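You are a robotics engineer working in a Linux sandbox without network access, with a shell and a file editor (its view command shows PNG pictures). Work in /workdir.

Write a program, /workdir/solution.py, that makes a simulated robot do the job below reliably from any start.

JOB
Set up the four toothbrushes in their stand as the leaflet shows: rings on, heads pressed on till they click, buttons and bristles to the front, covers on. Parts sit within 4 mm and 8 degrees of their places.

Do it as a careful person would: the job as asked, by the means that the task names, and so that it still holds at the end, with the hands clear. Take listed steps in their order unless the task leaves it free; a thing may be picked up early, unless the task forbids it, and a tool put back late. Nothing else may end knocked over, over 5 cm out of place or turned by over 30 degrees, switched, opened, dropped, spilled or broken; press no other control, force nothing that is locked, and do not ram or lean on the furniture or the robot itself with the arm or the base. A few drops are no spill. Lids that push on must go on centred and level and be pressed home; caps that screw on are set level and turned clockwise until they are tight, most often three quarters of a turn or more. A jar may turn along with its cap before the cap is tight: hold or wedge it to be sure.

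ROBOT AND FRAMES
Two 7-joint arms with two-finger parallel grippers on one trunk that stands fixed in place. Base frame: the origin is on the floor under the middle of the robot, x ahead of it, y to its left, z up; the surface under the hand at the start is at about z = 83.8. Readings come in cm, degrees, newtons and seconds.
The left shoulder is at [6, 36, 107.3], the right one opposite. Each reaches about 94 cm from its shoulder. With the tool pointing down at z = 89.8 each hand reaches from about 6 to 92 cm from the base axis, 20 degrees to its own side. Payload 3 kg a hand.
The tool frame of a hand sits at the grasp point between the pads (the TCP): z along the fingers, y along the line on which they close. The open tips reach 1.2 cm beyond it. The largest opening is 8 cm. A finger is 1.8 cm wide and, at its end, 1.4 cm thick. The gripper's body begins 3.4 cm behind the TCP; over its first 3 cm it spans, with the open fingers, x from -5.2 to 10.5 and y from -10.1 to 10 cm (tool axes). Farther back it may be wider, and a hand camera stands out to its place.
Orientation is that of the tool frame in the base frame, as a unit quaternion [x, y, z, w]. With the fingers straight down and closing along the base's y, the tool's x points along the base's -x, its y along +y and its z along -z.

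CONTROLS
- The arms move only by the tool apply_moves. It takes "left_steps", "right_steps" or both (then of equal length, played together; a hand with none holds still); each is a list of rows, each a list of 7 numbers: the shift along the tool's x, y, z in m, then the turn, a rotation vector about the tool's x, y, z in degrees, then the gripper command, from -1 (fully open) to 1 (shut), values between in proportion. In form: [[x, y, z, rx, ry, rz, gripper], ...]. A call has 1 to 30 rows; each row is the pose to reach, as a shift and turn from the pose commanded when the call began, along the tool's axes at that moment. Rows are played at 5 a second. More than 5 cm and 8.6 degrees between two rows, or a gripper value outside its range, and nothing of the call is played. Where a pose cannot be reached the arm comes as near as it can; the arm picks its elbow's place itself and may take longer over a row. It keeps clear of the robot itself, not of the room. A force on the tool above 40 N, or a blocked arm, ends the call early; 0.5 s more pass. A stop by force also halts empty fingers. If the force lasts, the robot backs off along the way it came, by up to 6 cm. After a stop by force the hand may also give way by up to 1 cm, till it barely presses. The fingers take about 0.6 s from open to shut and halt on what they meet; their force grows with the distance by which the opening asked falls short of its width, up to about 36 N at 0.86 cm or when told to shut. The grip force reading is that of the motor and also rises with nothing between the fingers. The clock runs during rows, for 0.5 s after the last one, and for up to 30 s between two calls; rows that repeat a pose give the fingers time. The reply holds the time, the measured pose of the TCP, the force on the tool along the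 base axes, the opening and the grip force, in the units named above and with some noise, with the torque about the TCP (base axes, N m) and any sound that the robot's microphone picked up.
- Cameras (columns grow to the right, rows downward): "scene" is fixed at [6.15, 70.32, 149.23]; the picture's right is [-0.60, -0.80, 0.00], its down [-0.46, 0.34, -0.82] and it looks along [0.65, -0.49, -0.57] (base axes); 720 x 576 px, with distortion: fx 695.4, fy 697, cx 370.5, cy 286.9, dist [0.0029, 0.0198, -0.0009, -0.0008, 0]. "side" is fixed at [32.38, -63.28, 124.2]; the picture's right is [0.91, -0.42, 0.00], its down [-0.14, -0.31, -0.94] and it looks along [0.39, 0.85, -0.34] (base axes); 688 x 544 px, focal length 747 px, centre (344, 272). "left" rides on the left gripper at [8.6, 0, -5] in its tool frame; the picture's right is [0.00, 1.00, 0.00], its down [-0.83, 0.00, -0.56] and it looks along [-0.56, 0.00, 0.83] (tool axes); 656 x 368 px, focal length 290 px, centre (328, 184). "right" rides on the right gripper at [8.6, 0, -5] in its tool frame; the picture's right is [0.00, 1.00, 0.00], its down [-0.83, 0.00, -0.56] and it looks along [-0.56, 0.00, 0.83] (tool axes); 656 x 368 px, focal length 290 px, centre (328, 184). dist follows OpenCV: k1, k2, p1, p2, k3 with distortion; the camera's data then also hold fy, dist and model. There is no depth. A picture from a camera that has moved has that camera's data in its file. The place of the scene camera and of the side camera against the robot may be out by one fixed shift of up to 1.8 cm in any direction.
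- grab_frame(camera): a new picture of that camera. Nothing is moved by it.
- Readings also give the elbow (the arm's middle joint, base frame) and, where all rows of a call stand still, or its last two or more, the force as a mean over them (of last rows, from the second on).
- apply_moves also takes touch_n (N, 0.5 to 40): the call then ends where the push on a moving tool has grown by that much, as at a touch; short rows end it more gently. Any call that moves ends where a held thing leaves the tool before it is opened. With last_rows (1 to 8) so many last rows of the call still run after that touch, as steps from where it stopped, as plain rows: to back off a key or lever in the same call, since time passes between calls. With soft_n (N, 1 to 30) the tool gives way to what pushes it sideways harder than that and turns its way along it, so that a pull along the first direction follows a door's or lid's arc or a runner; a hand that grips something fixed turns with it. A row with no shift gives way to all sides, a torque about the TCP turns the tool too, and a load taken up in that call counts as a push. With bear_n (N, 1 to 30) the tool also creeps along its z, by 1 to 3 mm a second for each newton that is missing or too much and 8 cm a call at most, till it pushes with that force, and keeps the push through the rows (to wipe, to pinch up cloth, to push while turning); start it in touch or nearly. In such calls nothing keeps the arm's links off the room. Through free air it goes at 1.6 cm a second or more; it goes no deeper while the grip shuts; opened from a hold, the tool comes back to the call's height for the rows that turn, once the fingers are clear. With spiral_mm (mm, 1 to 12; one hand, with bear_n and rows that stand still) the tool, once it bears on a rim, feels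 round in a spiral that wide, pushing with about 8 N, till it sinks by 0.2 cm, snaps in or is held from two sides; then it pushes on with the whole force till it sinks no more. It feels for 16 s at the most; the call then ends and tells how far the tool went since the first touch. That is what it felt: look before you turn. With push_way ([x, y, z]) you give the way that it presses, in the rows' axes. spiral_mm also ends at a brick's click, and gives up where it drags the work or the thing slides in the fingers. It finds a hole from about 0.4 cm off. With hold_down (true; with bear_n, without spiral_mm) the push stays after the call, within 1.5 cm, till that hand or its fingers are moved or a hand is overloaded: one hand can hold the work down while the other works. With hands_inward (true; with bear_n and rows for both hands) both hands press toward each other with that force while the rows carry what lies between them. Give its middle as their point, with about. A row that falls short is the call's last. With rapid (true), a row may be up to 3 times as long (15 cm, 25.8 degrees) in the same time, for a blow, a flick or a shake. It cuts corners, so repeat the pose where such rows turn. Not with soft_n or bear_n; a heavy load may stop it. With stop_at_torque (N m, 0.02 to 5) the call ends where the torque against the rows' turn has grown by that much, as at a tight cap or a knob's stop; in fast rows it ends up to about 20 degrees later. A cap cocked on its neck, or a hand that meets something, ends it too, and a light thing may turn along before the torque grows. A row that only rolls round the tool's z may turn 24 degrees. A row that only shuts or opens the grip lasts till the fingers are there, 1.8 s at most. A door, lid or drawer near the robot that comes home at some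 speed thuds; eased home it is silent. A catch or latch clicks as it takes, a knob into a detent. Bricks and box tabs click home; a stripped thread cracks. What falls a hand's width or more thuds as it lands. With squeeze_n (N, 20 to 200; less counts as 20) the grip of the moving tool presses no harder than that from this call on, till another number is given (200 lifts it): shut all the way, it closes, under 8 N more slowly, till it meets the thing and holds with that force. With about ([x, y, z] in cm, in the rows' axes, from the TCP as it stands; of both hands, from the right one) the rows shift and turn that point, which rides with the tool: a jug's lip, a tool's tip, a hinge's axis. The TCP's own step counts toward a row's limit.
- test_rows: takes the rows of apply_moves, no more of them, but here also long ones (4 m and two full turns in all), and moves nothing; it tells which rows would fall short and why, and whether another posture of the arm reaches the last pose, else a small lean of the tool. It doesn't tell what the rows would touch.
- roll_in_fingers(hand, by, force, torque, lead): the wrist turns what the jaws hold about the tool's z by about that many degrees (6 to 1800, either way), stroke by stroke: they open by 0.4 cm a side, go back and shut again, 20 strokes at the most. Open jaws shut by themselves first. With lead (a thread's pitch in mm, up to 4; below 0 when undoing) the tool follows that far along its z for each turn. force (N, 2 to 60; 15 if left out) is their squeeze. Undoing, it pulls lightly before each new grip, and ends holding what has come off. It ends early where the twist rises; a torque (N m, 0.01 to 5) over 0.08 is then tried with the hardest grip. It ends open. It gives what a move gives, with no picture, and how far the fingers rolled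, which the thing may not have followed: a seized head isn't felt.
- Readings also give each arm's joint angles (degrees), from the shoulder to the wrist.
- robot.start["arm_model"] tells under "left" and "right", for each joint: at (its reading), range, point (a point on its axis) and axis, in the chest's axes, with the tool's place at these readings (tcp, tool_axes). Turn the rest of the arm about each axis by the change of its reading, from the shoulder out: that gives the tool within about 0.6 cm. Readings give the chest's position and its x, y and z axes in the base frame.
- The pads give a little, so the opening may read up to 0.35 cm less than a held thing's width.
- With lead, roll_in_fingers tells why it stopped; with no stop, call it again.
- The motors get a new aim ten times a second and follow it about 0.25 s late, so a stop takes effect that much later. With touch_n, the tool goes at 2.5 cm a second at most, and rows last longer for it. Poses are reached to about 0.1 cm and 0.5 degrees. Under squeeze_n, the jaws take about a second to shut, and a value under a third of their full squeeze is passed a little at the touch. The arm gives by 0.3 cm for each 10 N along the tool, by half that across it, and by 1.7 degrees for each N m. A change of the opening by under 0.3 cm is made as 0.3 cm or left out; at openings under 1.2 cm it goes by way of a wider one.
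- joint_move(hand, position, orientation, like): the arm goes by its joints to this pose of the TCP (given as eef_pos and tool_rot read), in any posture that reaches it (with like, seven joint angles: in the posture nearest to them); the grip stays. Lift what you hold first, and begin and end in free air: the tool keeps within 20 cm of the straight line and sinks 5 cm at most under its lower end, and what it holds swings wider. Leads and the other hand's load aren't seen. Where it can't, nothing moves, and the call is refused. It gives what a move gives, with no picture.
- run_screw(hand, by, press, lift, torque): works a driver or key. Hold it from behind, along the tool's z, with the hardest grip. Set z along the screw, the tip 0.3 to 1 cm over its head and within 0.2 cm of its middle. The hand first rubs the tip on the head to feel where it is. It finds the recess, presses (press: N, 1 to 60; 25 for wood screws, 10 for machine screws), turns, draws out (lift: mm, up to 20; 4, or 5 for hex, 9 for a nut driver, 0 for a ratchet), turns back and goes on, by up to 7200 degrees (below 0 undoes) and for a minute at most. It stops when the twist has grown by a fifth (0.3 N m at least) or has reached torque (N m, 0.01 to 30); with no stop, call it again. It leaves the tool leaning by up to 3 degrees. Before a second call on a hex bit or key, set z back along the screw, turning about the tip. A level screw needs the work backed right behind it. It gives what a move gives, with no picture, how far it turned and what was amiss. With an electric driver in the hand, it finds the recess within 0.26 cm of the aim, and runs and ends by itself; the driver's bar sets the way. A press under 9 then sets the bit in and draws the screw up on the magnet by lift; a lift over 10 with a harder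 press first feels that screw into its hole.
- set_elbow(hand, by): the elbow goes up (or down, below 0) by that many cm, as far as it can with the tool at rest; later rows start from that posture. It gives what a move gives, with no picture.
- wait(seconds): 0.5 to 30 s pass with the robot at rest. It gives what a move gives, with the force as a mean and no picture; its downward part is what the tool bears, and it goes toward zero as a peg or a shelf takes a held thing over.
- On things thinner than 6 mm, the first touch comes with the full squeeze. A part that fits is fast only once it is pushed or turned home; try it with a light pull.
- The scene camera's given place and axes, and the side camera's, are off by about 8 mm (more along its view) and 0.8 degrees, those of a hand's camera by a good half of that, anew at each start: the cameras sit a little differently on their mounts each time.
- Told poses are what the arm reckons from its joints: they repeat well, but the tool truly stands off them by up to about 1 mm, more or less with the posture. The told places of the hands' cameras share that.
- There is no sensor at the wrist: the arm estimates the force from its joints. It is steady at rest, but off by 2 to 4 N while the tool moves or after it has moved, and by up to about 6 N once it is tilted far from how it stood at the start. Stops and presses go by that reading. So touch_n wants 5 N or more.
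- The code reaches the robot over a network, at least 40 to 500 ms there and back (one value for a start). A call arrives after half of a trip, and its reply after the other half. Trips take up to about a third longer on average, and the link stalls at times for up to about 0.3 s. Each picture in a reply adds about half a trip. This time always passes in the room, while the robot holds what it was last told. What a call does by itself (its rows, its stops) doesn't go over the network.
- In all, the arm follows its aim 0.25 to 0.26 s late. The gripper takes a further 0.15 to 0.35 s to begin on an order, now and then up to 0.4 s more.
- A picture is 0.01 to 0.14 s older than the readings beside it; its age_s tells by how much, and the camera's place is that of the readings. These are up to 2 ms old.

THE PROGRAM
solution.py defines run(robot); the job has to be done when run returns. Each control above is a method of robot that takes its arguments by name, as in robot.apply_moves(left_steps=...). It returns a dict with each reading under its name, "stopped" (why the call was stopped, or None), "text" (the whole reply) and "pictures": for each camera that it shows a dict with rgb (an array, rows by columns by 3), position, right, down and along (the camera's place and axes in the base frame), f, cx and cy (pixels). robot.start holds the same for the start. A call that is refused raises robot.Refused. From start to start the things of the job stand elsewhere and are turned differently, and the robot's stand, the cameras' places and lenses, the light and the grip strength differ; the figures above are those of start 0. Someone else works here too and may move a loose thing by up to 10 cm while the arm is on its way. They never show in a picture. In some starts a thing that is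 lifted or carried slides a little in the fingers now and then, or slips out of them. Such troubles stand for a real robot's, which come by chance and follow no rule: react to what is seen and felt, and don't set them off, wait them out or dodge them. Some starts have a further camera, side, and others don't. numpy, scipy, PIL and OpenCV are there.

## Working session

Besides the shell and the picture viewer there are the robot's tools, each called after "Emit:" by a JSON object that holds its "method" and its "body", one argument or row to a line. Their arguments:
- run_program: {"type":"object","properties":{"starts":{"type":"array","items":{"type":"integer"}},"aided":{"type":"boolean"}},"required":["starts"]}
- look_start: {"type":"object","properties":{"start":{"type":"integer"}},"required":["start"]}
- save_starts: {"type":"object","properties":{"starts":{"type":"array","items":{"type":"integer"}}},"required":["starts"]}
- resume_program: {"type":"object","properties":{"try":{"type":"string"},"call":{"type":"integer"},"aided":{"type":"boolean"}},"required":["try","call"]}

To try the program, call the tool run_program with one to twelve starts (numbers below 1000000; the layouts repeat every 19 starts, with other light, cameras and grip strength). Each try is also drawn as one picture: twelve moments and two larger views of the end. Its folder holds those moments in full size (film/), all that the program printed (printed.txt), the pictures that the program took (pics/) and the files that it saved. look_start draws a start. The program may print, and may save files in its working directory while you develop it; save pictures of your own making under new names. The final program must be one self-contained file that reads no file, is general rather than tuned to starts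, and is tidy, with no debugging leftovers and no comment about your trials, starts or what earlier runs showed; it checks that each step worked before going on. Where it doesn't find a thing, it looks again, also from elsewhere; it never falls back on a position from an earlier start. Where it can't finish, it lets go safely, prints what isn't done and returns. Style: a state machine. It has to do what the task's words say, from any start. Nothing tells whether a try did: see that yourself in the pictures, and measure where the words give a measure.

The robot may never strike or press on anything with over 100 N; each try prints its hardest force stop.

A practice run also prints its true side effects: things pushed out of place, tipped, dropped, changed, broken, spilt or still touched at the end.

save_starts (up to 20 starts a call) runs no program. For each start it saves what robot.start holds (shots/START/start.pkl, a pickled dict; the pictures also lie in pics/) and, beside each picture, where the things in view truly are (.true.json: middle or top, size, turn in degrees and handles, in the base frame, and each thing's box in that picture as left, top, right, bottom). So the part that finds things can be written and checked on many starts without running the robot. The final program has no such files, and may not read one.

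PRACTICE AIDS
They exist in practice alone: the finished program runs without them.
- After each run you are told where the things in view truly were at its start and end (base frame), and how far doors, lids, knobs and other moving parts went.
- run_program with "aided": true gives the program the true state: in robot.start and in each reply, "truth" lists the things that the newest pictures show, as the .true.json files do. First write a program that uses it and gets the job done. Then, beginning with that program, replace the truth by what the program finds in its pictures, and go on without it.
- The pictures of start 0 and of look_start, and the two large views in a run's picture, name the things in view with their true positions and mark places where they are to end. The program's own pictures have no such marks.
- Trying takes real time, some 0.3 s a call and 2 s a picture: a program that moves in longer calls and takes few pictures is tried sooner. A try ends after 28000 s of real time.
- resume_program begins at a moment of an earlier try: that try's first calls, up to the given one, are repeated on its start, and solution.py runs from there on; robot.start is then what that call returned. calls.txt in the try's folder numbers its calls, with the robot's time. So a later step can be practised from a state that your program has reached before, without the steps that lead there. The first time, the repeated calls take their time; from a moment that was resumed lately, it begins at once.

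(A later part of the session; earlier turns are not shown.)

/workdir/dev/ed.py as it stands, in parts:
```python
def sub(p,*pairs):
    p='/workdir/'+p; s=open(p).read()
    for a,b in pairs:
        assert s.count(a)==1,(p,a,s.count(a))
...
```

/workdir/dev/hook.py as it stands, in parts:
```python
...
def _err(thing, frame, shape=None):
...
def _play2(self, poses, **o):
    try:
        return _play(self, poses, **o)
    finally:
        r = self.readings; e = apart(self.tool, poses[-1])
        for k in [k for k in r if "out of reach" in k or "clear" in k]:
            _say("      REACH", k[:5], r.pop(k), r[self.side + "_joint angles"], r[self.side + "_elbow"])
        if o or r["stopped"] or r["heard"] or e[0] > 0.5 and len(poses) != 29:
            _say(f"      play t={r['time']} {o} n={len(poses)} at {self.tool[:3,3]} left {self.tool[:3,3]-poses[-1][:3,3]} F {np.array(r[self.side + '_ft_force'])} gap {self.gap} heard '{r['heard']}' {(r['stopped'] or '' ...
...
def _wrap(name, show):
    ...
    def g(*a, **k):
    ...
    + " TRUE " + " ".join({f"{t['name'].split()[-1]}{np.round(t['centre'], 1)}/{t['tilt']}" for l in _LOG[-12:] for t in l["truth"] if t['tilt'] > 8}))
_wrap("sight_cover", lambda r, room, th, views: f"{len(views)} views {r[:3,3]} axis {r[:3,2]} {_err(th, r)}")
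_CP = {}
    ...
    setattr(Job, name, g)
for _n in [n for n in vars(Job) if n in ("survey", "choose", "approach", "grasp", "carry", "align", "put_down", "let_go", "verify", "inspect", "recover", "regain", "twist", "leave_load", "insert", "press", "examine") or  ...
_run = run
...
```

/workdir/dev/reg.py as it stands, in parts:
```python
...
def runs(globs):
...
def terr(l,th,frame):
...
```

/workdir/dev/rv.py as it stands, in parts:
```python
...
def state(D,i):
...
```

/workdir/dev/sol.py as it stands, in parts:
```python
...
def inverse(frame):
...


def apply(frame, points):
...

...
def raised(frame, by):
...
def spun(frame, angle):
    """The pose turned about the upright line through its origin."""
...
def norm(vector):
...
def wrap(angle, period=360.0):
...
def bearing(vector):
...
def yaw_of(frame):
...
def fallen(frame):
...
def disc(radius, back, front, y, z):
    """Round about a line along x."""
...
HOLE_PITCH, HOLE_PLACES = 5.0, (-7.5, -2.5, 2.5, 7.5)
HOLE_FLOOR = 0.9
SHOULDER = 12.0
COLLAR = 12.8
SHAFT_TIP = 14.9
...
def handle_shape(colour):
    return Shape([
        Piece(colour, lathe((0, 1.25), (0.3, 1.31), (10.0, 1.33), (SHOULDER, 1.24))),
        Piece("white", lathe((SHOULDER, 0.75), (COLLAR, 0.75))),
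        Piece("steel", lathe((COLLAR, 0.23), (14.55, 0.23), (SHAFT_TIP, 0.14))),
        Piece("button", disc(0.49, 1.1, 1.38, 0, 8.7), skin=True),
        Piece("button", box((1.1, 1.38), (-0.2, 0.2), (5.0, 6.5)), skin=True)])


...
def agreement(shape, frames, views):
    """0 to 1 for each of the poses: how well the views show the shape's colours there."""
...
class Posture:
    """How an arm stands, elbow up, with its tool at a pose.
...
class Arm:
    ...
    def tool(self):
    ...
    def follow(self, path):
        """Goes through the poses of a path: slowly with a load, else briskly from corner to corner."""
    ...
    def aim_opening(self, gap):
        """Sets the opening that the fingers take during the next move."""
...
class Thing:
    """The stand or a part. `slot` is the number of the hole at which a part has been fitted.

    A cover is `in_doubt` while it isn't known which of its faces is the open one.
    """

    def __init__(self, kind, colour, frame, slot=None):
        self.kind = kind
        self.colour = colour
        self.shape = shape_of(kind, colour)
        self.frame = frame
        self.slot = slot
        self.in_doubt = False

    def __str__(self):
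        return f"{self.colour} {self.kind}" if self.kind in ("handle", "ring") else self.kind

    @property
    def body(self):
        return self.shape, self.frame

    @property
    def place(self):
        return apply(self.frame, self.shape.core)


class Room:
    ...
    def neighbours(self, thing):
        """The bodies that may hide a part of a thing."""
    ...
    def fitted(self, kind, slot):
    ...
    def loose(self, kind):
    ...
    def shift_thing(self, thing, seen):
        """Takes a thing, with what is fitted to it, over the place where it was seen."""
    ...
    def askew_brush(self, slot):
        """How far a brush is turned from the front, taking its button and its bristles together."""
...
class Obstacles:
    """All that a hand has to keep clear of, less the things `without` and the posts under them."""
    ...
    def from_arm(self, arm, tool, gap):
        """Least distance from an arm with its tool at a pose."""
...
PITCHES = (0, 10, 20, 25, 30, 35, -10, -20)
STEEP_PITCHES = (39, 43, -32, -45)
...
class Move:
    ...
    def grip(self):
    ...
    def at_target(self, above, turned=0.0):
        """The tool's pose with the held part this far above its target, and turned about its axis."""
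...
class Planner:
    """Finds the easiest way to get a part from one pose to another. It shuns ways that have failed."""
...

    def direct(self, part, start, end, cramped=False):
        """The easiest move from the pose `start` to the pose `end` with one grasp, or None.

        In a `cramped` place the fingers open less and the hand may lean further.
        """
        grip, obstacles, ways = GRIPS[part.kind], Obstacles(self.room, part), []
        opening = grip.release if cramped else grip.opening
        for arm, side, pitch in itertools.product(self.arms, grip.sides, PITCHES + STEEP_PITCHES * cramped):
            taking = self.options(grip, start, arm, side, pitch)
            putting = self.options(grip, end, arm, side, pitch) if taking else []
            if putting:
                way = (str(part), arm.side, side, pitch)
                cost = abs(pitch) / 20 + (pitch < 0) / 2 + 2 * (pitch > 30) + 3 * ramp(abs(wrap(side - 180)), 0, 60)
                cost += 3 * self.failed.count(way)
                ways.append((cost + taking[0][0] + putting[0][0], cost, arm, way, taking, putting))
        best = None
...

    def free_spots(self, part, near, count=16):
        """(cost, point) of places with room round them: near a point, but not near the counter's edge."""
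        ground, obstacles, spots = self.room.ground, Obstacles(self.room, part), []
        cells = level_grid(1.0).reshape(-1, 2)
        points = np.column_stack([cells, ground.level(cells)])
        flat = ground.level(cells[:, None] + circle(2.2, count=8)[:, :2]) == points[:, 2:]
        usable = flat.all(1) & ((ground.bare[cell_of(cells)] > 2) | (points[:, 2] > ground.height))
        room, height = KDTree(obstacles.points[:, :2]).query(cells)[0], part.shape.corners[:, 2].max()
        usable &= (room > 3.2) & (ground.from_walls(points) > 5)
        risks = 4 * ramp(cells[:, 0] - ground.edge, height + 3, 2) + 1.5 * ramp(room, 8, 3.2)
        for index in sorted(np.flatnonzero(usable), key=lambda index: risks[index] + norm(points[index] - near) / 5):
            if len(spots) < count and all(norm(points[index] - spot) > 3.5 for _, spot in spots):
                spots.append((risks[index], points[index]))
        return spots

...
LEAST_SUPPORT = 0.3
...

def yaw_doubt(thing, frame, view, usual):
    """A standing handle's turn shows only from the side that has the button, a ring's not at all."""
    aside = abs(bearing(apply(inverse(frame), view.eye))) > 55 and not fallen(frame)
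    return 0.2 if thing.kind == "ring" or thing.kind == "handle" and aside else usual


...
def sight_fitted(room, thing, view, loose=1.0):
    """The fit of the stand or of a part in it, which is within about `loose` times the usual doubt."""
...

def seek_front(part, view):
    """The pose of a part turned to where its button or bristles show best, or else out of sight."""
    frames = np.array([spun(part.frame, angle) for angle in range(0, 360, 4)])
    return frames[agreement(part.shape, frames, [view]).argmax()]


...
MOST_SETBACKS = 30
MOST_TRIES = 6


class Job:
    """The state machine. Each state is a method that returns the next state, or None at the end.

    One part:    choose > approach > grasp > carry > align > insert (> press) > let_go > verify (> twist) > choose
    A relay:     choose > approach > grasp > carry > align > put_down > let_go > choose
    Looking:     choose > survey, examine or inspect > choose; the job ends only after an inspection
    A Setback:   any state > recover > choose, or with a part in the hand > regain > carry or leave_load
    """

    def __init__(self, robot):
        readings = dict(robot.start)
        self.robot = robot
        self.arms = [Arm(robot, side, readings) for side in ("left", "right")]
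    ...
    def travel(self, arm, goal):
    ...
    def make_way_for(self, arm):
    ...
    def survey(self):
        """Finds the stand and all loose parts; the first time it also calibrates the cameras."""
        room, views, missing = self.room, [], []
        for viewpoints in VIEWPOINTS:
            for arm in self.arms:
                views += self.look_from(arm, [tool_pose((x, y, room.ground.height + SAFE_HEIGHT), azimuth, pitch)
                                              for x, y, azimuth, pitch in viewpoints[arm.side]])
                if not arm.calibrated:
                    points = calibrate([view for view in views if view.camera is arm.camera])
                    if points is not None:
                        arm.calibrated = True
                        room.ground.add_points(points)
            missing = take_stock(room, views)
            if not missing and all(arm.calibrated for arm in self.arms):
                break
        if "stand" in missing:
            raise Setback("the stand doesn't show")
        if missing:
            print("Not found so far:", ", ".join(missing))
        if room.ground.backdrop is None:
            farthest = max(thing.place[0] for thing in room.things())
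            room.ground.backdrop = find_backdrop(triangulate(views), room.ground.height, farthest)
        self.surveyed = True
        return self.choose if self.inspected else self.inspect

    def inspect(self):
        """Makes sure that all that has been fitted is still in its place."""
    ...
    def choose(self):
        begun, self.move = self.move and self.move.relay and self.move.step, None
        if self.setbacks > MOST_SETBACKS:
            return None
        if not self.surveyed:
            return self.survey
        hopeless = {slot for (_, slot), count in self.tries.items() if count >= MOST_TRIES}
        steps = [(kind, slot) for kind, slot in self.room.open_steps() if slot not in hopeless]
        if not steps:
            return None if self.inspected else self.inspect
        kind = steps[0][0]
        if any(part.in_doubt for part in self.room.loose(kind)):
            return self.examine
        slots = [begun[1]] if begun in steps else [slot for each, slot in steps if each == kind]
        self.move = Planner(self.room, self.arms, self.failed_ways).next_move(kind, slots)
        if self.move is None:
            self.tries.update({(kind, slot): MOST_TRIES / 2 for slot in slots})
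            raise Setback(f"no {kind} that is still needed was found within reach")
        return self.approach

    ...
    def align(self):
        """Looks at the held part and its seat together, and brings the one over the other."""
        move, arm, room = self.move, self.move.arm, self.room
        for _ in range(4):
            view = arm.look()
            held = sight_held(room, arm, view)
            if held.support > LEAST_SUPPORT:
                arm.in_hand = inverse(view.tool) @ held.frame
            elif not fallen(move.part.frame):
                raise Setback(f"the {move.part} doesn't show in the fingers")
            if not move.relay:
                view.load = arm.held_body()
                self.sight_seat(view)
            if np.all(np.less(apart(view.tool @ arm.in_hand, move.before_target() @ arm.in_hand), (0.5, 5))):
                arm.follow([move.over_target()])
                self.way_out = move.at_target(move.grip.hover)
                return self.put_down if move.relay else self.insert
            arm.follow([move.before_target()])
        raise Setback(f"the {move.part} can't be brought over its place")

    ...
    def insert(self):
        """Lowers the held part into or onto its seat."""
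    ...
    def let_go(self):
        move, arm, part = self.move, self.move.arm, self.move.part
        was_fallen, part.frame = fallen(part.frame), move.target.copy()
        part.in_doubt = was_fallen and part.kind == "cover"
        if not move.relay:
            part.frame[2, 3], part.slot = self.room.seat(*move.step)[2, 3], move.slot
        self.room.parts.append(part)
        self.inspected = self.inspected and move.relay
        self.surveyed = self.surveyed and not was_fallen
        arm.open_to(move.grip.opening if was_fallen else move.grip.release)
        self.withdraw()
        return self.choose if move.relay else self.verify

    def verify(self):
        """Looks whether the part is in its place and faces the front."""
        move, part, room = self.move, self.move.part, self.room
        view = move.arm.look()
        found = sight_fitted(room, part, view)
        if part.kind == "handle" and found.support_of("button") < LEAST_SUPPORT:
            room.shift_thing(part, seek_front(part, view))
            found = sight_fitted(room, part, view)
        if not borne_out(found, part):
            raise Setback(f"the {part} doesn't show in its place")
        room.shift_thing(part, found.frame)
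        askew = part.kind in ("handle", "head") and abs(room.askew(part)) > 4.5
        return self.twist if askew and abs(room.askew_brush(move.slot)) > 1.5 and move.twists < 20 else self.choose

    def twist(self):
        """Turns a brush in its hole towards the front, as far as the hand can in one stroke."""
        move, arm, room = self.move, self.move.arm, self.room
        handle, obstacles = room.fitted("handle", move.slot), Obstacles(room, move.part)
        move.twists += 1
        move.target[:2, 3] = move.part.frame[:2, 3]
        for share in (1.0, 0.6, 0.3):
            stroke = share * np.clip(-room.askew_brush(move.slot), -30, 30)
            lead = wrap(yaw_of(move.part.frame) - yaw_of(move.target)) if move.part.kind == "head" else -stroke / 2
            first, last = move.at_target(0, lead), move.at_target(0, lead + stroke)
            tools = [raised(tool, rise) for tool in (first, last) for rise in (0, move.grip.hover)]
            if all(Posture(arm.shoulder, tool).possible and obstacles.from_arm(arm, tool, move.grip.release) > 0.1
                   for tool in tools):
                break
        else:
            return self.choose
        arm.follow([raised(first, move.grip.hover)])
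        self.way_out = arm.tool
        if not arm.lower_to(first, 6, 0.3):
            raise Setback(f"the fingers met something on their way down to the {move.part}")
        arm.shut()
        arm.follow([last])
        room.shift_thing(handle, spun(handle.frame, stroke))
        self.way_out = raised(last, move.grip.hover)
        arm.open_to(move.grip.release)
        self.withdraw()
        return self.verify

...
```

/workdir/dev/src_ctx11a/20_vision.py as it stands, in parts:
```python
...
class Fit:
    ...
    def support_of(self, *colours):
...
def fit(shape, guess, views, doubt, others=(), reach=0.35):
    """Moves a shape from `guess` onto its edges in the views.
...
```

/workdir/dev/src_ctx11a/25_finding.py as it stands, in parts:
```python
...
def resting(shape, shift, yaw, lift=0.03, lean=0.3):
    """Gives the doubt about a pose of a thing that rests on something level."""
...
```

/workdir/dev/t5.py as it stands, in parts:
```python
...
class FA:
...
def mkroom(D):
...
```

```bash
cd /workdir; export OMP_NUM_THREADS=1; grep -n "^def resting" -A12 src/*.py; grep -n "^def fit" -A50 src/20_vision.py; grep -n "button" src/20_vision.py src/25_finding.py; cat > dev/bt.py <<'E'
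"""button visibility: bt.py run-globs"""
import sys; sys.path.insert(0,'/workdir/dev')
from reg import *
rows=[]
def cosb(fr,v):
    to=apply(inverse(fr),v.eye)-[1.38,0,8.7]; return to[0]/norm(to)
rng=np.random.default_rng(0)
for name,D in runs(sys.argv[1:]):
    for i,l in enumerate(D['log']):
        if l['state'] not in('approach','verify') or not l['truth']: continue
        R,a,v=state(D,i)
        hs=[p for p in R.parts if p.kind=='handle' and not fallen(p.frame) and norm(apply(p.frame,(0,0,18))-v.tool[:3,3])<2.2 and not (p.slot is not None and R.fitted('ring',p.slot))]
        if not hs: continue
        th=hs[0]; e,y=terr(l,th,th.frame)
        if np.isnan(y): continue
        th.frame=spun(th.frame,-y); true=th.frame.copy(); c=cosb(true,v)
        f=sight_fitted(R,th,v); th.frame=spun(f.frame,rng.uniform(60,300)); th.frame=sight_fitted(R,th,v).frame
        fr=[x for t in range(0,360,15) if cosb(x:=spun(th.frame,t),v)>.22]
        fs=sorted([fit(th.shape,x,[v],resting(th.shape,.15,8)(x),R.neighbours(th),reach=.45) for x in fr],key=lambda f:-f.support_of('button'))
        g=fs[0]; sec=max([x.support_of('button') for x in fs if abs(wrap(yaw_of(x.frame)-yaw_of(true)))>15],default=0)
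        rows.append((c,bearing(apply(inverse(true),v.eye)),f.support_of('button'),g.support_of('button'),wrap(yaw_of(g.frame)-yaw_of(true)),sec,th.colour,l['state'],name[1:]+':'+str(i)))
rows.sort()
for r in rows:
    if r[0]<.2 and r[3]>.25 or r[0]>=.2 and (r[2]<.5 or r[3]<.6 or abs(r[4])>5 or r[5]>.4): print('cos %.2f brg %4.0f b %.2f | seek b %.2f err %4.0f wrong %.2f %s %s %s'%r)
print(len(rows),sum(r[0]<.2 for r in rows))
E
time python3 dev/bt.py '039*' '029*' '028*' '032*' | cut -c1-100
```

```text
src/25_finding.py:47:def resting(shape, shift, yaw, lift=0.03, lean=0.3):
src/25_finding.py-48-    """Gives the doubt about a pose of a thing that rests on something level."""
src/25_finding.py-49-    return lambda frame: Doubt(pose(apply(frame, shape.core)), (shift, shift, lift), (lean, lean, yaw))
src/25_finding.py-50-
src/25_finding.py-51-
src/25_finding.py-52-def lying(shape, shift, swing):
src/25_finding.py-53-    """Gives the doubt about a pose of a long part that lies, and may have rolled."""
src/25_finding.py-54-    return lambda frame: Doubt(frame @ pose((0, 0, shape.middle[2])), (shift,) * 3, (swing, swing, 3 * swing))
src/25_finding.py-55-
src/25_finding.py-56-
src/25_finding.py-57-def locate(shape, guesses, views, others, doubt_at):
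src/25_finding.py-58-    """The best fit of a shape near one of the guesses; its `score` also weighs the colours.
src/25_finding.py-59-
380:def fit(shape, guess, views, doubt, others=(), reach=0.35):
381-    """Moves a shape from `guess` onto its edges in the views.
382-
383-    `others` are (shape, pose) pairs that may hide it. `reach` is how far edges are sought at first.
384-    """
385-    firmness = np.diag(1 / np.append(doubt.sizes, 0.3) ** 2)
386-    state = np.zeros(7)
387-
388-    def frame_at(state):
389-        return doubt.about @ pose(state[:3], turn(state[3:6])) @ inverse(doubt.about) @ guess
390-
391-    for share in (1.0, 0.5, 0.25, 0.0):
392-        frame, lines = frame_at(state), []
393-        for view in views:
394-            hiding = [*others, view.load] if view.load else others
395-            points, pixels, normals, inner, outer = outline(view, shape, frame, hiding)
396-            if not len(points):
397-                continue
398-            spots = apply(frame, points)
399-            depth = view.project(spots)[1]
400-            width = int(np.clip(share * reach * view.focal / np.median(depth), 2, 30))
401-            across = np.column_stack([normals, -((pixels - view.centre) * normals).sum(1) / view.focal])
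402-            by_shift = across @ view.frame[:3, :3].T @ doubt.about[:3, :3] * (view.focal / depth)[:, None]
403-            by_turn = np.radians(np.cross(apply(inverse(doubt.about), spots) - state[:3], by_shift))
404-            lines.append((np.column_stack([by_shift, by_turn, np.ones(len(points))]), inner,
405-                          np.full(len(points), width), *edge_candidates(view, pixels, normals, inner, outer, width)))
406-        if not lines:
407-            return Fit(guess, np.zeros(0), np.zeros(0, str))
408-        slopes, colours, widths, offsets, weights = (np.concatenate(column) for column in zip(*lines))
409-        origin = np.append(state[:6], 0.0)
410-        for narrowing in (0.8, 0.55, 0.4, 0.3, 0.3):
411-            blur = np.maximum(narrowing * widths, 0.6)[:, None]
412-            miss = offsets - (slopes @ (state - origin))[:, None]
413-            pull = weights * np.exp(-0.5 * (miss / blur) ** 2)
414-            total = pull.sum(1)
415-            trust = total / (total + 0.15)
416-            target = (pull * offsets).sum(1) / np.maximum(total, 1e-9) + slopes @ origin
417-            information = slopes.T @ (slopes * trust[:, None]) + firmness
418-            state = np.linalg.solve(information, slopes.T @ (trust * target))
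419-    borne_out = ((np.abs(miss) < 1.0) & (weights > 0.15)).any(1)
420-    return Fit(frame_at(state), borne_out, colours)
src/20_vision.py:30:    if colour == "button":
cos -0.35 brg  123 b 0.00 | seek b 0.31 err   60 wrong 0.31 teal verify 39_start9:44
cos -0.26 brg -111 b 0.00 | seek b 0.27 err -166 wrong 0.27 purple approach 29_start41:121
cos -0.20 brg  104 b 0.00 | seek b 0.41 err  159 wrong 0.41 teal verify 39_start9:46
cos -0.20 brg -103 b 0.00 | seek b 0.31 err -157 wrong 0.31 teal approach 39_start9:36
cos -0.17 brg  101 b 0.00 | seek b 0.31 err   47 wrong 0.31 teal verify 39_start9:45
cos -0.11 brg  -92 b 0.50 | seek b 0.55 err  -32 wrong 0.55 pink verify 28_start28:17
cos -0.10 brg  -92 b 0.00 | seek b 0.67 err  -32 wrong 0.67 pink verify 39_start9:17
cos -0.09 brg  -89 b 0.24 | seek b 0.27 err -122 wrong 0.27 purple approach 39_start9:12
cos -0.06 brg  -88 b 0.12 | seek b 0.32 err  -18 wrong 0.32 purple verify 39_start9:14
cos -0.03 brg  -84 b 0.06 | seek b 0.33 err  -21 wrong 0.33 purple verify 28_start28:14
cos 0.02 brg   78 b 0.00 | seek b 0.33 err   28 wrong 0.33 pink approach 29_start46:93
cos 0.06 brg   74 b 0.47 | seek b 0.38 err   20 wrong 0.38 teal verify 39_start9:48
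cos 0.18 brg  -60 b 0.71 | seek b 0.76 err    1 wrong 0.22 teal verify 39_start9:53
cos 0.30 brg  -44 b 0.39 | seek b 1.00 err   -0 wrong 0.14 black approach 39_start9:18
cos 0.31 brg  -43 b 0.44 | seek b 0.44 err    0 wrong 0.29 teal approach 39_start9:21
cos 0.31 brg  -43 b 1.00 | seek b 1.00 err    1 wrong 0.59 black verify 39_start9:20
cos 0.31 brg  -43 b 0.84 | seek b 0.89 err    0 wrong 0.50 black verify 28_start28:20
cos 0.33 brg  -41 b 0.58 | seek b 0.58 err    2 wrong 0.44 teal verify 28_start28:23
cos 0.33 brg  -41 b 0.53 | seek b 0.53 err    1 wrong 0.11 teal approach 28_start28:21
cos 0.39 brg   28 b 0.83 | seek b 0.83 err   -1 wrong 0.50 purple verify 29_start41:17
cos 0.43 brg  -13 b 0.78 | seek b 0.83 err    2 wrong 0.41 pink verify 29_start43:51
cos 0.44 brg   -4 b 0.88 | seek b 0.88 err   -1 wrong 0.59 pink approach 32_start103:16
cos 0.45 brg   -4 b 1.00 | seek b 1.00 err   -1 wrong 0.47 pink verify 32_start103:18
cos 0.46 brg   -2 b 1.00 | seek b 1.00 err   -1 wrong 0.60 black verify 29_start41:141
cos 0.46 brg    2 b 1.00 | seek b 1.00 err   -2 wrong 0.44 teal approach 29_start46:109
cos 0.47 brg    2 b 1.00 | seek b 1.00 err   -1 wrong 0.53 teal verify 29_start46:111
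cos 0.47 brg    2 b 0.95 | seek b 1.00 err   -2 wrong 0.50 pink approach 28_start27:15
cos 0.48 brg    4 b 0.83 | seek b 0.83 err   -1 wrong 0.44 teal approach 29_start38:15
cos 0.48 brg    4 b 0.43 | seek b 0.83 err   -1 wrong 0.18 black approach 29_start38:12
cos 0.48 brg   -1 b 0.57 | seek b 0.54 err   -2 wrong 0.50 pink approach 28_start32:15
cos 0.49 brg    3 b 1.00 | seek b 1.00 err   -0 wrong 0.59 black verify 29_start38:14
cos 0.49 brg    0 b 1.00 | seek b 1.00 err   -0 wrong 0.50 pink verify 28_start27:17
cos 0.49 brg    1 b 0.91 | seek b 0.91 err   -1 wrong 0.41 teal approach 28_start32:21
cos 0.49 brg   -1 b 0.96 | seek b 1.00 err    0 wrong 0.41 pink verify 28_start32:17
cos 0.50 brg   -0 b 0.96 | seek b 0.96 err   -0 wrong 0.42 black verify 28_start32:20
cos 0.51 brg   -5 b 0.70 | seek b 0.75 err   -1 wrong 0.44 pink approach 32_start7:12
cos 0.51 brg    1 b 0.54 | seek b 0.54 err    0 wrong 0.21 teal approach 29_start43:15
cos 0.52 brg  -14 b 0.96 | seek b 1.00 err   -0 wrong 0.55 black verify 29_start48:48
cos 0.52 brg   -2 b 0.93 | seek b 0.96 err   -1 wrong 0.47 black verify 32_start7:34
cos 0.53 brg   -3 b 1.00 | seek b 1.00 err    0 wrong 0.45 pink verify 32_start7:14
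cos 0.53 brg   -4 b 1.00 | seek b 1.00 err   -1 wrong 0.47 black verify 32_start103:21
cos 0.54 brg   -0 b 1.00 | seek b 0.38 err    0 wrong 0.35 teal verify 29_start41:14
cos 0.54 brg   -3 b 1.00 | seek b 1.00 err   -1 wrong 0.65 pink verify 28_start31:17
cos 0.55 brg    3 b 0.97 | seek b 0.96 err   -0 wrong 0.55 black verify 28_start29:20
cos 0.55 brg   -1 b 0.97 | seek b 1.00 err    0 wrong 0.55 black verify 28_start31:20
cos 0.57 brg    1 b 1.00 | seek b 1.00 err   -1 wrong 0.42 black verify 28_start27:20
cos 0.57 brg   -2 b 0.93 | seek b 0.96 err    0 wrong 0.42 black verify 32_start45:20
cos 0.62 brg   -3 b 0.97 | seek b 1.00 err   -1 wrong 0.52 teal verify 32_start21:23
cos 0.62 brg   -1 b 0.53 | seek b 0.56 err   -1 wrong 0.32 teal approach 39_start21:22
cos 0.63 brg    1 b 0.95 | seek b 0.97 err    0 wrong 0.62 black verify 29_start43:14
cos 0.63 brg   -1 b 0.97 | seek b 0.97 err   -1 wrong 0.45 black verify 39_start14:20
cos 0.63 brg   -4 b 1.00 | seek b 1.00 err    0 wrong 0.43 pink approach 32_start45:12
cos 0.64 brg   -3 b 0.42 | seek b 0.44 err   -2 wrong 0.44 pink approach 32_start21:15
cos 0.65 brg   -1 b 0.44 | seek b 0.54 err   60 wrong 0.54 pink approach 39_start21:15
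cos 0.65 brg    1 b 0.97 | seek b 0.97 err    0 wrong 0.50 pink verify 28_start29:17
cos 0.65 brg   -4 b 1.00 | seek b 1.00 err   -0 wrong 0.44 pink verify 32_start21:17
cos 0.65 brg   -3 b 1.00 | seek b 1.00 err   -0 wrong 0.48 pink verify 39_start21:17
cos 0.66 brg    2 b 0.92 | seek b 0.95 err   -0 wrong 0.62 black verify 39_start21:21
cos 0.66 brg   -3 b 1.00 | seek b 0.78 err   -0 wrong 0.52 pink approach 32_start40:15
cos 0.67 brg   -0 b 1.00 | seek b 1.00 err   -1 wrong 0.50 pink approach 39_start48:15
cos 0.68 brg   -3 b 0.19 | seek b 0.21 err   -0 wrong 0.07 purple approach 32_start21:12
cos 0.68 brg   -2 b 0.21 | seek b 0.24 err    0 wrong 0.10 purple approach 39_start21:12
cos 0.68 brg    2 b 0.98 | seek b 0.98 err   -0 wrong 0.58 purple verify 32_start21:14
cos 0.69 brg   -0 b 0.64 | seek b 0.57 err   -1 wrong 0.33 pink approach 39_start2:15
cos 0.69 brg    0 b 0.81 | seek b 0.79 err   -1 wrong 0.42 pink approach 32_start2:15
cos 0.69 brg   -3 b 0.98 | seek b 0.98 err   -1 wrong 0.54 purple verify 39_start21:14
cos 0.69 brg   -1 b 0.95 | seek b 0.95 err    1 wrong 0.64 black verify 32_start21:20
cos 0.69 brg   -1 b 1.00 | seek b 0.98 err    0 wrong 0.44 pink verify 39_start2:17
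cos 0.70 brg   -1 b 0.93 | seek b 0.88 err   -1 wrong 0.50 pink approach 28_start37:15
cos 0.70 brg   -1 b 1.00 | seek b 1.00 err   -0 wrong 0.50 pink verify 32_start2:17
cos 0.70 brg   -1 b 1.00 | seek b 0.95 err   -1 wrong 0.48 pink approach 32_start37:15
cos 0.70 brg   -3 b 0.97 | seek b 0.82 err   -0 wrong 0.60 pink approach 32_start56:15
cos 0.70 brg   -1 b 0.95 | seek b 0.92 err    0 wrong 0.61 pink approach 39_start17:15
cos 0.70 brg    1 b 0.95 | seek b 0.86 err   -0 wrong 0.47 pink verify 32_start37:17
cos 0.72 brg   -0 b 1.00 | seek b 1.00 err    0 wrong 0.48 pink verify 39_start17:17
241 35
real	0m53.832s
user	0m50.519s
sys	0m0.749s
```

```bash
cd /workdir; export OMP_NUM_THREADS=1; python3 - <<'E'
import sys; sys.path.insert(0,'/workdir/dev')
from ed import sub
sub('src/10_shapes.py',
('''HOLE_FLOOR = 0.9
''','''HOLE_FLOOR = 0.9
BUTTON = (1.38, 0.0, 8.7)
'''),
('disc(0.49, 1.1, 1.38, 0, 8.7)','disc(0.49, 1.1, *BUTTON)'))
sub('src/45_stock.py',
('''def yaw_doubt(thing, frame, view, usual):
    """A standing handle's turn shows only from the side that has the button, a ring's not at all."""
    aside = abs(bearing(apply(inverse(frame), view.eye))) > 55 and not fallen(frame)
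    return 0.2 if thing.kind == "ring" or thing.kind == "handle" and aside else usual
''','''def button_shows(frame, view):
    """Whether a handle at this pose turns its button to the camera."""
    sight = apply(inverse(frame), view.eye) - BUTTON
    return sight[0] > 0.24 * norm(sight)


def yaw_doubt(thing, frame, view, usual):
    """A standing handle's turn shows only from the side that has the button, a ring's not at all."""
    aside = thing.kind == "handle" and not fallen(frame) and not button_shows(frame, view)
    return 0.2 if thing.kind == "ring" or aside else usual
'''),
('''def seek_front(part, view):
    """The pose of a part turned to where its button or bristles show best, or else out of sight."""
    frames = np.array([spun(part.frame, angle) for angle in range(0, 360, 4)])
    return frames[agreement(part.shape, frames, [view]).argmax()]
''','''def seek_button(room, handle, view):
    """The pose of a fitted handle with its button where it shows best. A button that doesn't show is behind."""
    choices, doubt_at = [(0.45, spun(handle.frame, 170 - room.askew(handle)))], resting(handle.shape, 0.15, 8)
    for angle in range(0, 360, 15):
        guess = spun(handle.frame, angle)
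        if button_shows(guess, view):
            found = fit(handle.shape, guess, [view], doubt_at(guess), room.neighbours(handle), reach=0.45)
            choices.append((found.support_of("button") + 0.15 * (angle == 0), found.frame))
    return max(choices, key=lambda choice: choice[0])[1]
'''))
sub('src/40_room.py',
('''    A cover is `in_doubt` while it isn't known which of its faces is the open one.
''','''    A cover is `in_doubt` while it isn't known which of its faces is the open one, and a fitted
    handle till its button has been seen at the front.
'''),
('''    def direct(self, part, start, end, cramped=False):
''','''    def direct(self, part, start, end, cramped=False, sides=None):
'''),
('''itertools.product(self.arms, grip.sides, PITCHES + STEEP_PITCHES * cramped):''','''itertools.product(self.arms, sides or grip.sides, PITCHES + STEEP_PITCHES * cramped):'''),
('''    def free_spots(self, part, near, count=16):
''','''    def facing(self, handle):
        """A move that leaves a fitted handle where it is, with the hand's camera before its seat. Or None."""
        seat = self.room.seat("handle", handle.slot)
        move = self.direct(handle, seat, seat, cramped=True, sides=range(135, 226, 15))
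        return move and dataclasses.replace(move, slot=handle.slot)

    def free_spots(self, part, near, count=16):
'''))
sub('src/50_job.py',
('''    A relay:     choose''','''    Its front:   choose > face > verify (> twist > verify) > choose, for a handle that was fitted from aside
    A relay:     choose'''),
('''            return self.survey
        hopeless''','''            return self.survey
        if any(part.in_doubt for part in self.room.parts if part.kind == "handle"):
            return self.face
        hopeless'''),
('''        part.in_doubt = was_fallen and part.kind == "cover"
''','''        part.in_doubt = was_fallen and part.kind == "cover" or part.kind == "handle" and not move.relay
'''),
('''    def verify(self):
''','''    def face(self):
        """Brings a hand before a fitted handle, where it sees the button and can turn it."""
        handle = next(part for part in self.room.parts if part.kind == "handle" and part.in_doubt)
        self.tries["button", handle.slot] += 1
        handle.in_doubt = self.tries["button", handle.slot] < 3
        self.move = move = Planner(self.room, self.arms, self.failed_ways).facing(handle)
        if move is None:
            return self.choose
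        self.make_way_for(move.arm)
        move.arm.in_hand = inverse(move.grasp)
        move.arm.aim_opening(move.opening)
        self.travel(move.arm, move.at_target(move.grip.hover))
        return self.verify

    def verify(self):
'''),
('''        if part.kind == "handle" and found.support_of("button") < LEAST_SUPPORT:
            room.shift_thing(part, seek_front(part, view))
            found = sight_fitted(room, part, view)
''',''),
('''        askew = part.kind in ("handle", "head") and abs(room.askew(part)) > 4.5
        return self.twist if askew and abs(room.askew_brush(move.slot)) > 1.5 and move.twists < 20 else self.choose
''','''        if part.kind == "handle":
            if not button_shows(room.seat(*move.step), view):
                self.failed_ways.append(move.way)
                return self.choose
            room.shift_thing(part, seek_button(room, part, view))
        askew = part.kind in ("handle", "head") and abs(room.askew(part)) > 4.5
        if askew and abs(room.askew_brush(move.slot)) > 1.5 and move.twists < 20:
            return self.twist
        part.in_doubt = False
        return self.choose
'''),
('''        else:
            return self.choose
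        arm.follow([raised(first''','''        else:
            self.failed_ways.append(move.way)
            return self.choose
        arm.follow([raised(first'''),
('''        self.way_out = raised(last, move.grip.hover)
''','''        self.way_out = move.at_target(move.grip.hover)
'''))
sub('dev/hook.py',('"regain", "twist",','"regain", "twist", "face",'),
('_wrap("sight_cover"','_wrap("seek_button", lambda r, room, th, v: f"{th} turn {wrap(yaw_of(r)-yaw_of(th.frame)):.0f} askew {wrap(yaw_of(r)-yaw_of(room.stand.frame)):.0f} {_err(th, r)}")\n_wrap("sight_cover"'),
('if o or r["stopped"]','if o and "squeeze_n" not in o or r["stopped"]'))
E
python3 dev/build.py; awk 'length>120' dev/sol.py; cat > dev/t11.py <<'E'
"""facing moves for all layouts: t11.py run-globs"""
import sys; sys.path.insert(0,'/workdir/dev')
from t5 import *
seen=set()
for name,D in runs(sys.argv[1:]):
    n=int(name.split('start')[1])%19
    if n in seen: continue
    seen.add(n); R=mkroom(D); A=[FA('left'),FA('right')]; out=[]
    H=[]
    for s in range(4):
        p=next(p for p in R.loose('handle') if p.colour==R.colours['handle'][s]); p.frame=R.seat('handle',s); p.slot=s; H.append(p)
    for p in H:
        m=Planner(R,A,[]).facing(p)
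        if not m: out.append('NONE'); continue
        m.arm.in_hand=inverse(m.grasp); eye=apply(m.at_target(6),(8.6,0,-5)); to=apply(inverse(p.frame),eye)-BUTTON
        O=Obstacles(R,p); ok=[]
        for st in (-30,30):
            ok.append(next((sh for sh in (1,.6,.3) if all(Posture(m.arm.shoulder,t).possible and O.from_arm(m.arm,t,3.4)>.1 for t in [m.at_target(r,a*sh) for r in (0,6) for a in (-st/2,st/2)])),0))
        out.append(f"{m.arm.side[0]} {wrap(m.way[2]-180):.0f}/{m.way[3]:.0f} c{m.cost:.0f} cos{to[0]/norm(to):.2f} {ok[0]}")
    print(n,' | '.join(out),flush=True)
E
time python3 dev/t11.py '032*' '028*' '027*' '023*' '02[014-6]*' | sort -n
```

```text
0 l 0/0 c2 cos0.46 1 | l 0/0 c2 cos0.46 1 | l 0/0 c2 cos0.46 1 | l 0/0 c2 cos0.46 1
1 l 0/10 c3 cos0.53 0.6 | l 0/10 c3 cos0.53 0.6 | l 0/25 c4 cos0.64 0.6 | r 15/30 c4 cos0.65 1
2 l 0/10 c3 cos0.53 0.6 | l 0/20 c3 cos0.61 0.6 | l 0/25 c4 cos0.64 0.6 | l 0/30 c4 cos0.67 0.6
3 l 0/0 c2 cos0.46 1 | l 0/0 c2 cos0.46 1 | l 0/0 c2 cos0.46 1 | l 0/10 c3 cos0.53 0.6
4 l 0/0 c2 cos0.46 1 | l -45/0 c2 cos0.29 1 | l 0/10 c3 cos0.53 0.6 | r 0/10 c3 cos0.53 0.6
5 l 0/0 c2 cos0.46 1 | l 0/0 c2 cos0.46 1 | l -45/0 c2 cos0.29 1 | l 0/10 c3 cos0.53 0.6
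6 l 0/10 c3 cos0.53 0.6 | l 0/10 c3 cos0.53 0.6 | l 0/10 c3 cos0.53 0.6 | l 0/10 c3 cos0.53 0.6
7 l 0/0 c3 cos0.46 1 | l 0/10 c3 cos0.53 0.6 | l 0/10 c3 cos0.53 0.6 | r 15/20 c3 cos0.58 1
8 l -45/0 c2 cos0.29 1 | l -45/0 c2 cos0.29 1 | l -45/0 c2 cos0.29 1 | l 0/10 c3 cos0.53 0.6
9 r -45/0 c3 cos0.29 1 | l -45/0 c3 cos0.29 1 | l 0/-45 c4 cos0.06 0.6 | l 0/-45 c8 cos0.06 0.6
10 l 0/10 c2 cos0.53 0.6 | l 0/10 c3 cos0.53 0.6 | l 0/10 c3 cos0.53 0.6 | l 0/20 c3 cos0.61 0.6
11 l 0/0 c2 cos0.46 1 | l 0/0 c2 cos0.46 1 | l 0/0 c2 cos0.46 1 | l 0/0 c2 cos0.46 1
12 l -45/0 c2 cos0.29 1 | l -45/0 c2 cos0.29 1 | l -45/0 c2 cos0.29 1 | l 0/10 c3 cos0.53 0.6
13 l 0/0 c2 cos0.46 1 | l 0/0 c2 cos0.46 1 | l 0/0 c2 cos0.46 1 | l 0/0 c2 cos0.46 1
14 l 0/10 c3 cos0.53 0.6 | l 0/10 c3 cos0.53 0.6 | l 0/20 c3 cos0.61 0.6 | l 0/25 c3 cos0.64 0.6
15 l -15/20 c3 cos0.58 1 | l 0/25 c3 cos0.64 0.6 | l 0/30 c4 cos0.67 0.6 | r 15/30 c4 cos0.65 1
16 l 0/10 c2 cos0.53 0.6 | l 0/10 c2 cos0.53 0.6 | l 0/10 c2 cos0.53 0.6 | l 0/10 c2 cos0.53 0.6
17 l 0/10 c3 cos0.53 0.6 | l 0/10 c3 cos0.53 0.6 | l 0/20 c4 cos0.61 0.6 | l 0/30 c4 cos0.67 0.6
18 l -15/20 c3 cos0.58 1 | l 0/30 c4 cos0.67 0.6 | l 0/30 c6 cos0.67 0.6 | r 15/30 c5 cos0.65 1
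real	0m25.177s
user	0m21.234s
sys	0m1.690s
```

```bash
cd /workdir; export OMP_NUM_THREADS=1; python3 - <<'E'
import sys; sys.path.insert(0,'/workdir/dev')
from ed import sub
sub('src/40_room.py',
('''    def direct(self, part, start, end, cramped=False, sides=None):
''','''    def direct(self, part, start, end, cramped=False, stances=None):
'''),
('''        In a `cramped` place the fingers open less and the hand may lean further.
''','''        In a `cramped` place the fingers open less and the hand may lean further. `stances` are
        the (side, pitch) pairs to choose from, if not all will do.
'''),
('''        for arm, side, pitch in itertools.product(self.arms, sides or grip.sides, PITCHES + STEEP_PITCHES * cramped):
''','''        stances = stances or itertools.product(grip.sides, PITCHES + STEEP_PITCHES * cramped)
        for arm, (side, pitch) in itertools.product(self.arms, stances):
'''),
('''        move = self.direct(handle, seat, seat, cramped=True, sides=range(135, 226, 15))
''','''        stances = [(side, pitch) for side in range(135, 226, 15) for pitch in PITCHES if pitch >= 0]
        move = self.direct(handle, seat, seat, cramped=True, stances=stances)
'''))
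sub('src/50_job.py',
('''                self.failed_ways.append(move.way)
                return self.choose
            room.shift''','''                return self.choose
            room.shift'''),
('move.twists < 20','move.twists < MOST_TWISTS'),
('''MOST_TRIES = 6
''','''MOST_TRIES = 6
MOST_TWISTS = 25
'''))
E
python3 dev/build.py; awk 'length>120' dev/sol.py; python3 dev/t11.py '039*' '027*' | sort -n; grep -n "== call" runs/039_start9/dev.txt | head -8 | cut -c1-150; cat dev/drop2.py; cat dev/drops.txt
```

```text
0 l 0/0 c2 cos0.46 1 | l 0/0 c2 cos0.46 1 | l 0/0 c2 cos0.46 1 | l 0/0 c2 cos0.46 1
1 l 0/10 c3 cos0.53 0.6 | l 0/10 c3 cos0.53 0.6 | l 0/25 c4 cos0.64 0.6 | r 15/30 c4 cos0.65 1
2 l 0/10 c3 cos0.53 0.6 | l 0/20 c3 cos0.61 0.6 | l 0/25 c4 cos0.64 0.6 | l 0/30 c4 cos0.67 0.6
3 l 0/0 c2 cos0.46 1 | l 0/0 c2 cos0.46 1 | l 0/0 c2 cos0.46 1 | l 0/10 c3 cos0.53 0.6
4 l 0/0 c2 cos0.46 1 | l -45/0 c2 cos0.29 1 | l 0/10 c3 cos0.53 0.6 | r 0/10 c3 cos0.53 0.6
5 l 0/0 c2 cos0.46 1 | l 0/0 c2 cos0.46 1 | l -45/0 c2 cos0.29 1 | l 0/10 c3 cos0.53 0.6
6 l 0/10 c3 cos0.53 0.6 | l 0/10 c3 cos0.53 0.6 | l 0/10 c3 cos0.53 0.6 | l 0/10 c3 cos0.53 0.6
7 l 0/0 c3 cos0.46 1 | l 0/10 c3 cos0.53 0.6 | l 0/10 c3 cos0.53 0.6 | r 15/20 c3 cos0.58 1
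9 r -45/10 c3 cos0.34 1 | l -45/0 c3 cos0.29 1 | l -45/0 c7 cos0.29 1 | NONE
10 l 0/10 c2 cos0.53 0.6 | l 0/10 c3 cos0.53 0.6 | l 0/10 c3 cos0.53 0.6 | l 0/20 c3 cos0.61 0.6
14 l 0/10 c3 cos0.53 0.6 | l 0/10 c3 cos0.53 0.6 | l 0/20 c3 cos0.61 0.6 | l 0/25 c3 cos0.64 0.6
17 l 0/10 c3 cos0.53 0.6 | l 0/10 c3 cos0.53 0.6 | l 0/20 c4 cos0.61 0.6 | l 0/30 c4 cos0.67 0.6
3:== call 27 t=58 cpu=41 purple handle at [76.8  37.5  84.58] -> 3  left side -90 pitch 25 cost 5.2
12:== call 46 t=135 cpu=43 pink handle at [77.23 24.21 84.56] -> 2  left side -90 pitch 10 cost 4.5
21:== call 61 t=167 cpu=45 black handle at [76.66 44.02 84.59] -> 1  left side -45 pitch 0 cost 3.0
30:== call 79 t=208 cpu=46 teal handle at [76.99 30.89 84.59] -> 0  left side -45 pitch 0 cost 2.8
49:== call 121 t=316 cpu=74 teal handle at [69.49 13.82 83.76] -> 0  left side -105 pitch 0 cost 3.2
175:== call 299 t=633 cpu=82 orange ring at [68.02 30.59 84.63] -> 3  left side 0 pitch 20 cost 3.0
184:== call 315 t=669 cpu=88 green ring at [67.63 43.77 84.61] -> 2  left side 0 pitch 10 cost 2.1
193:== call 330 t=706 cpu=92 red ring at [68.2  24.   84.59] -> 1  left side 0 pitch 0 cost 1.6
# dev: open the fingers in mid-carry on purpose, to practise the recovery
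_PLAN = eval(open("/workdir/dev/drops.txt").read()); _SEEN = collections.Counter()
_carry = Job.carry
def _carry3(self):
    m, arm = self.move, self.move.arm
    if not fallen(m.part.frame) and not getattr(m.part, "counted", 0):
        m.part.counted = 1; _SEEN[m.part.kind] += 1
        share = _PLAN.get((m.part.kind, _SEEN[m.part.kind]))
        if share:
            path = Route(self.room, arm, m.before_target()).find()
            poses = paced([arm.tool, *path], 1.1 if m.part.kind == "handle" else 1.8); n = int(share * len(poses))
            while n > 24:
                arm.play(poses[:20]); poses, n = poses[20:], n - 20
            rows = arm.rows(poses[:n + 4])
            for r in rows[arm.side + "_steps"][max(0, n - 2):]: r[6] = 1 - (arm.gap + (2.6 if m.part.kind == "head" else 1.0)) / 4
            _say("    DROP", m.part, "from", (poses[n] @ arm.in_hand)[:3, 3])
            arm.readings.update(self.robot.apply_moves(**rows), heard=""); arm.load = None; arm.shut()
            raise Setback(f"the {m.part} was dropped on purpose")
    return _carry(self)
Job.carry = _carry3
MOST_SETBACKS = 16
{("ring",1):0.99,("head",2):0.99,("cover",1):0.99,("ring",3):0.5,("head",4):0.45}
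```

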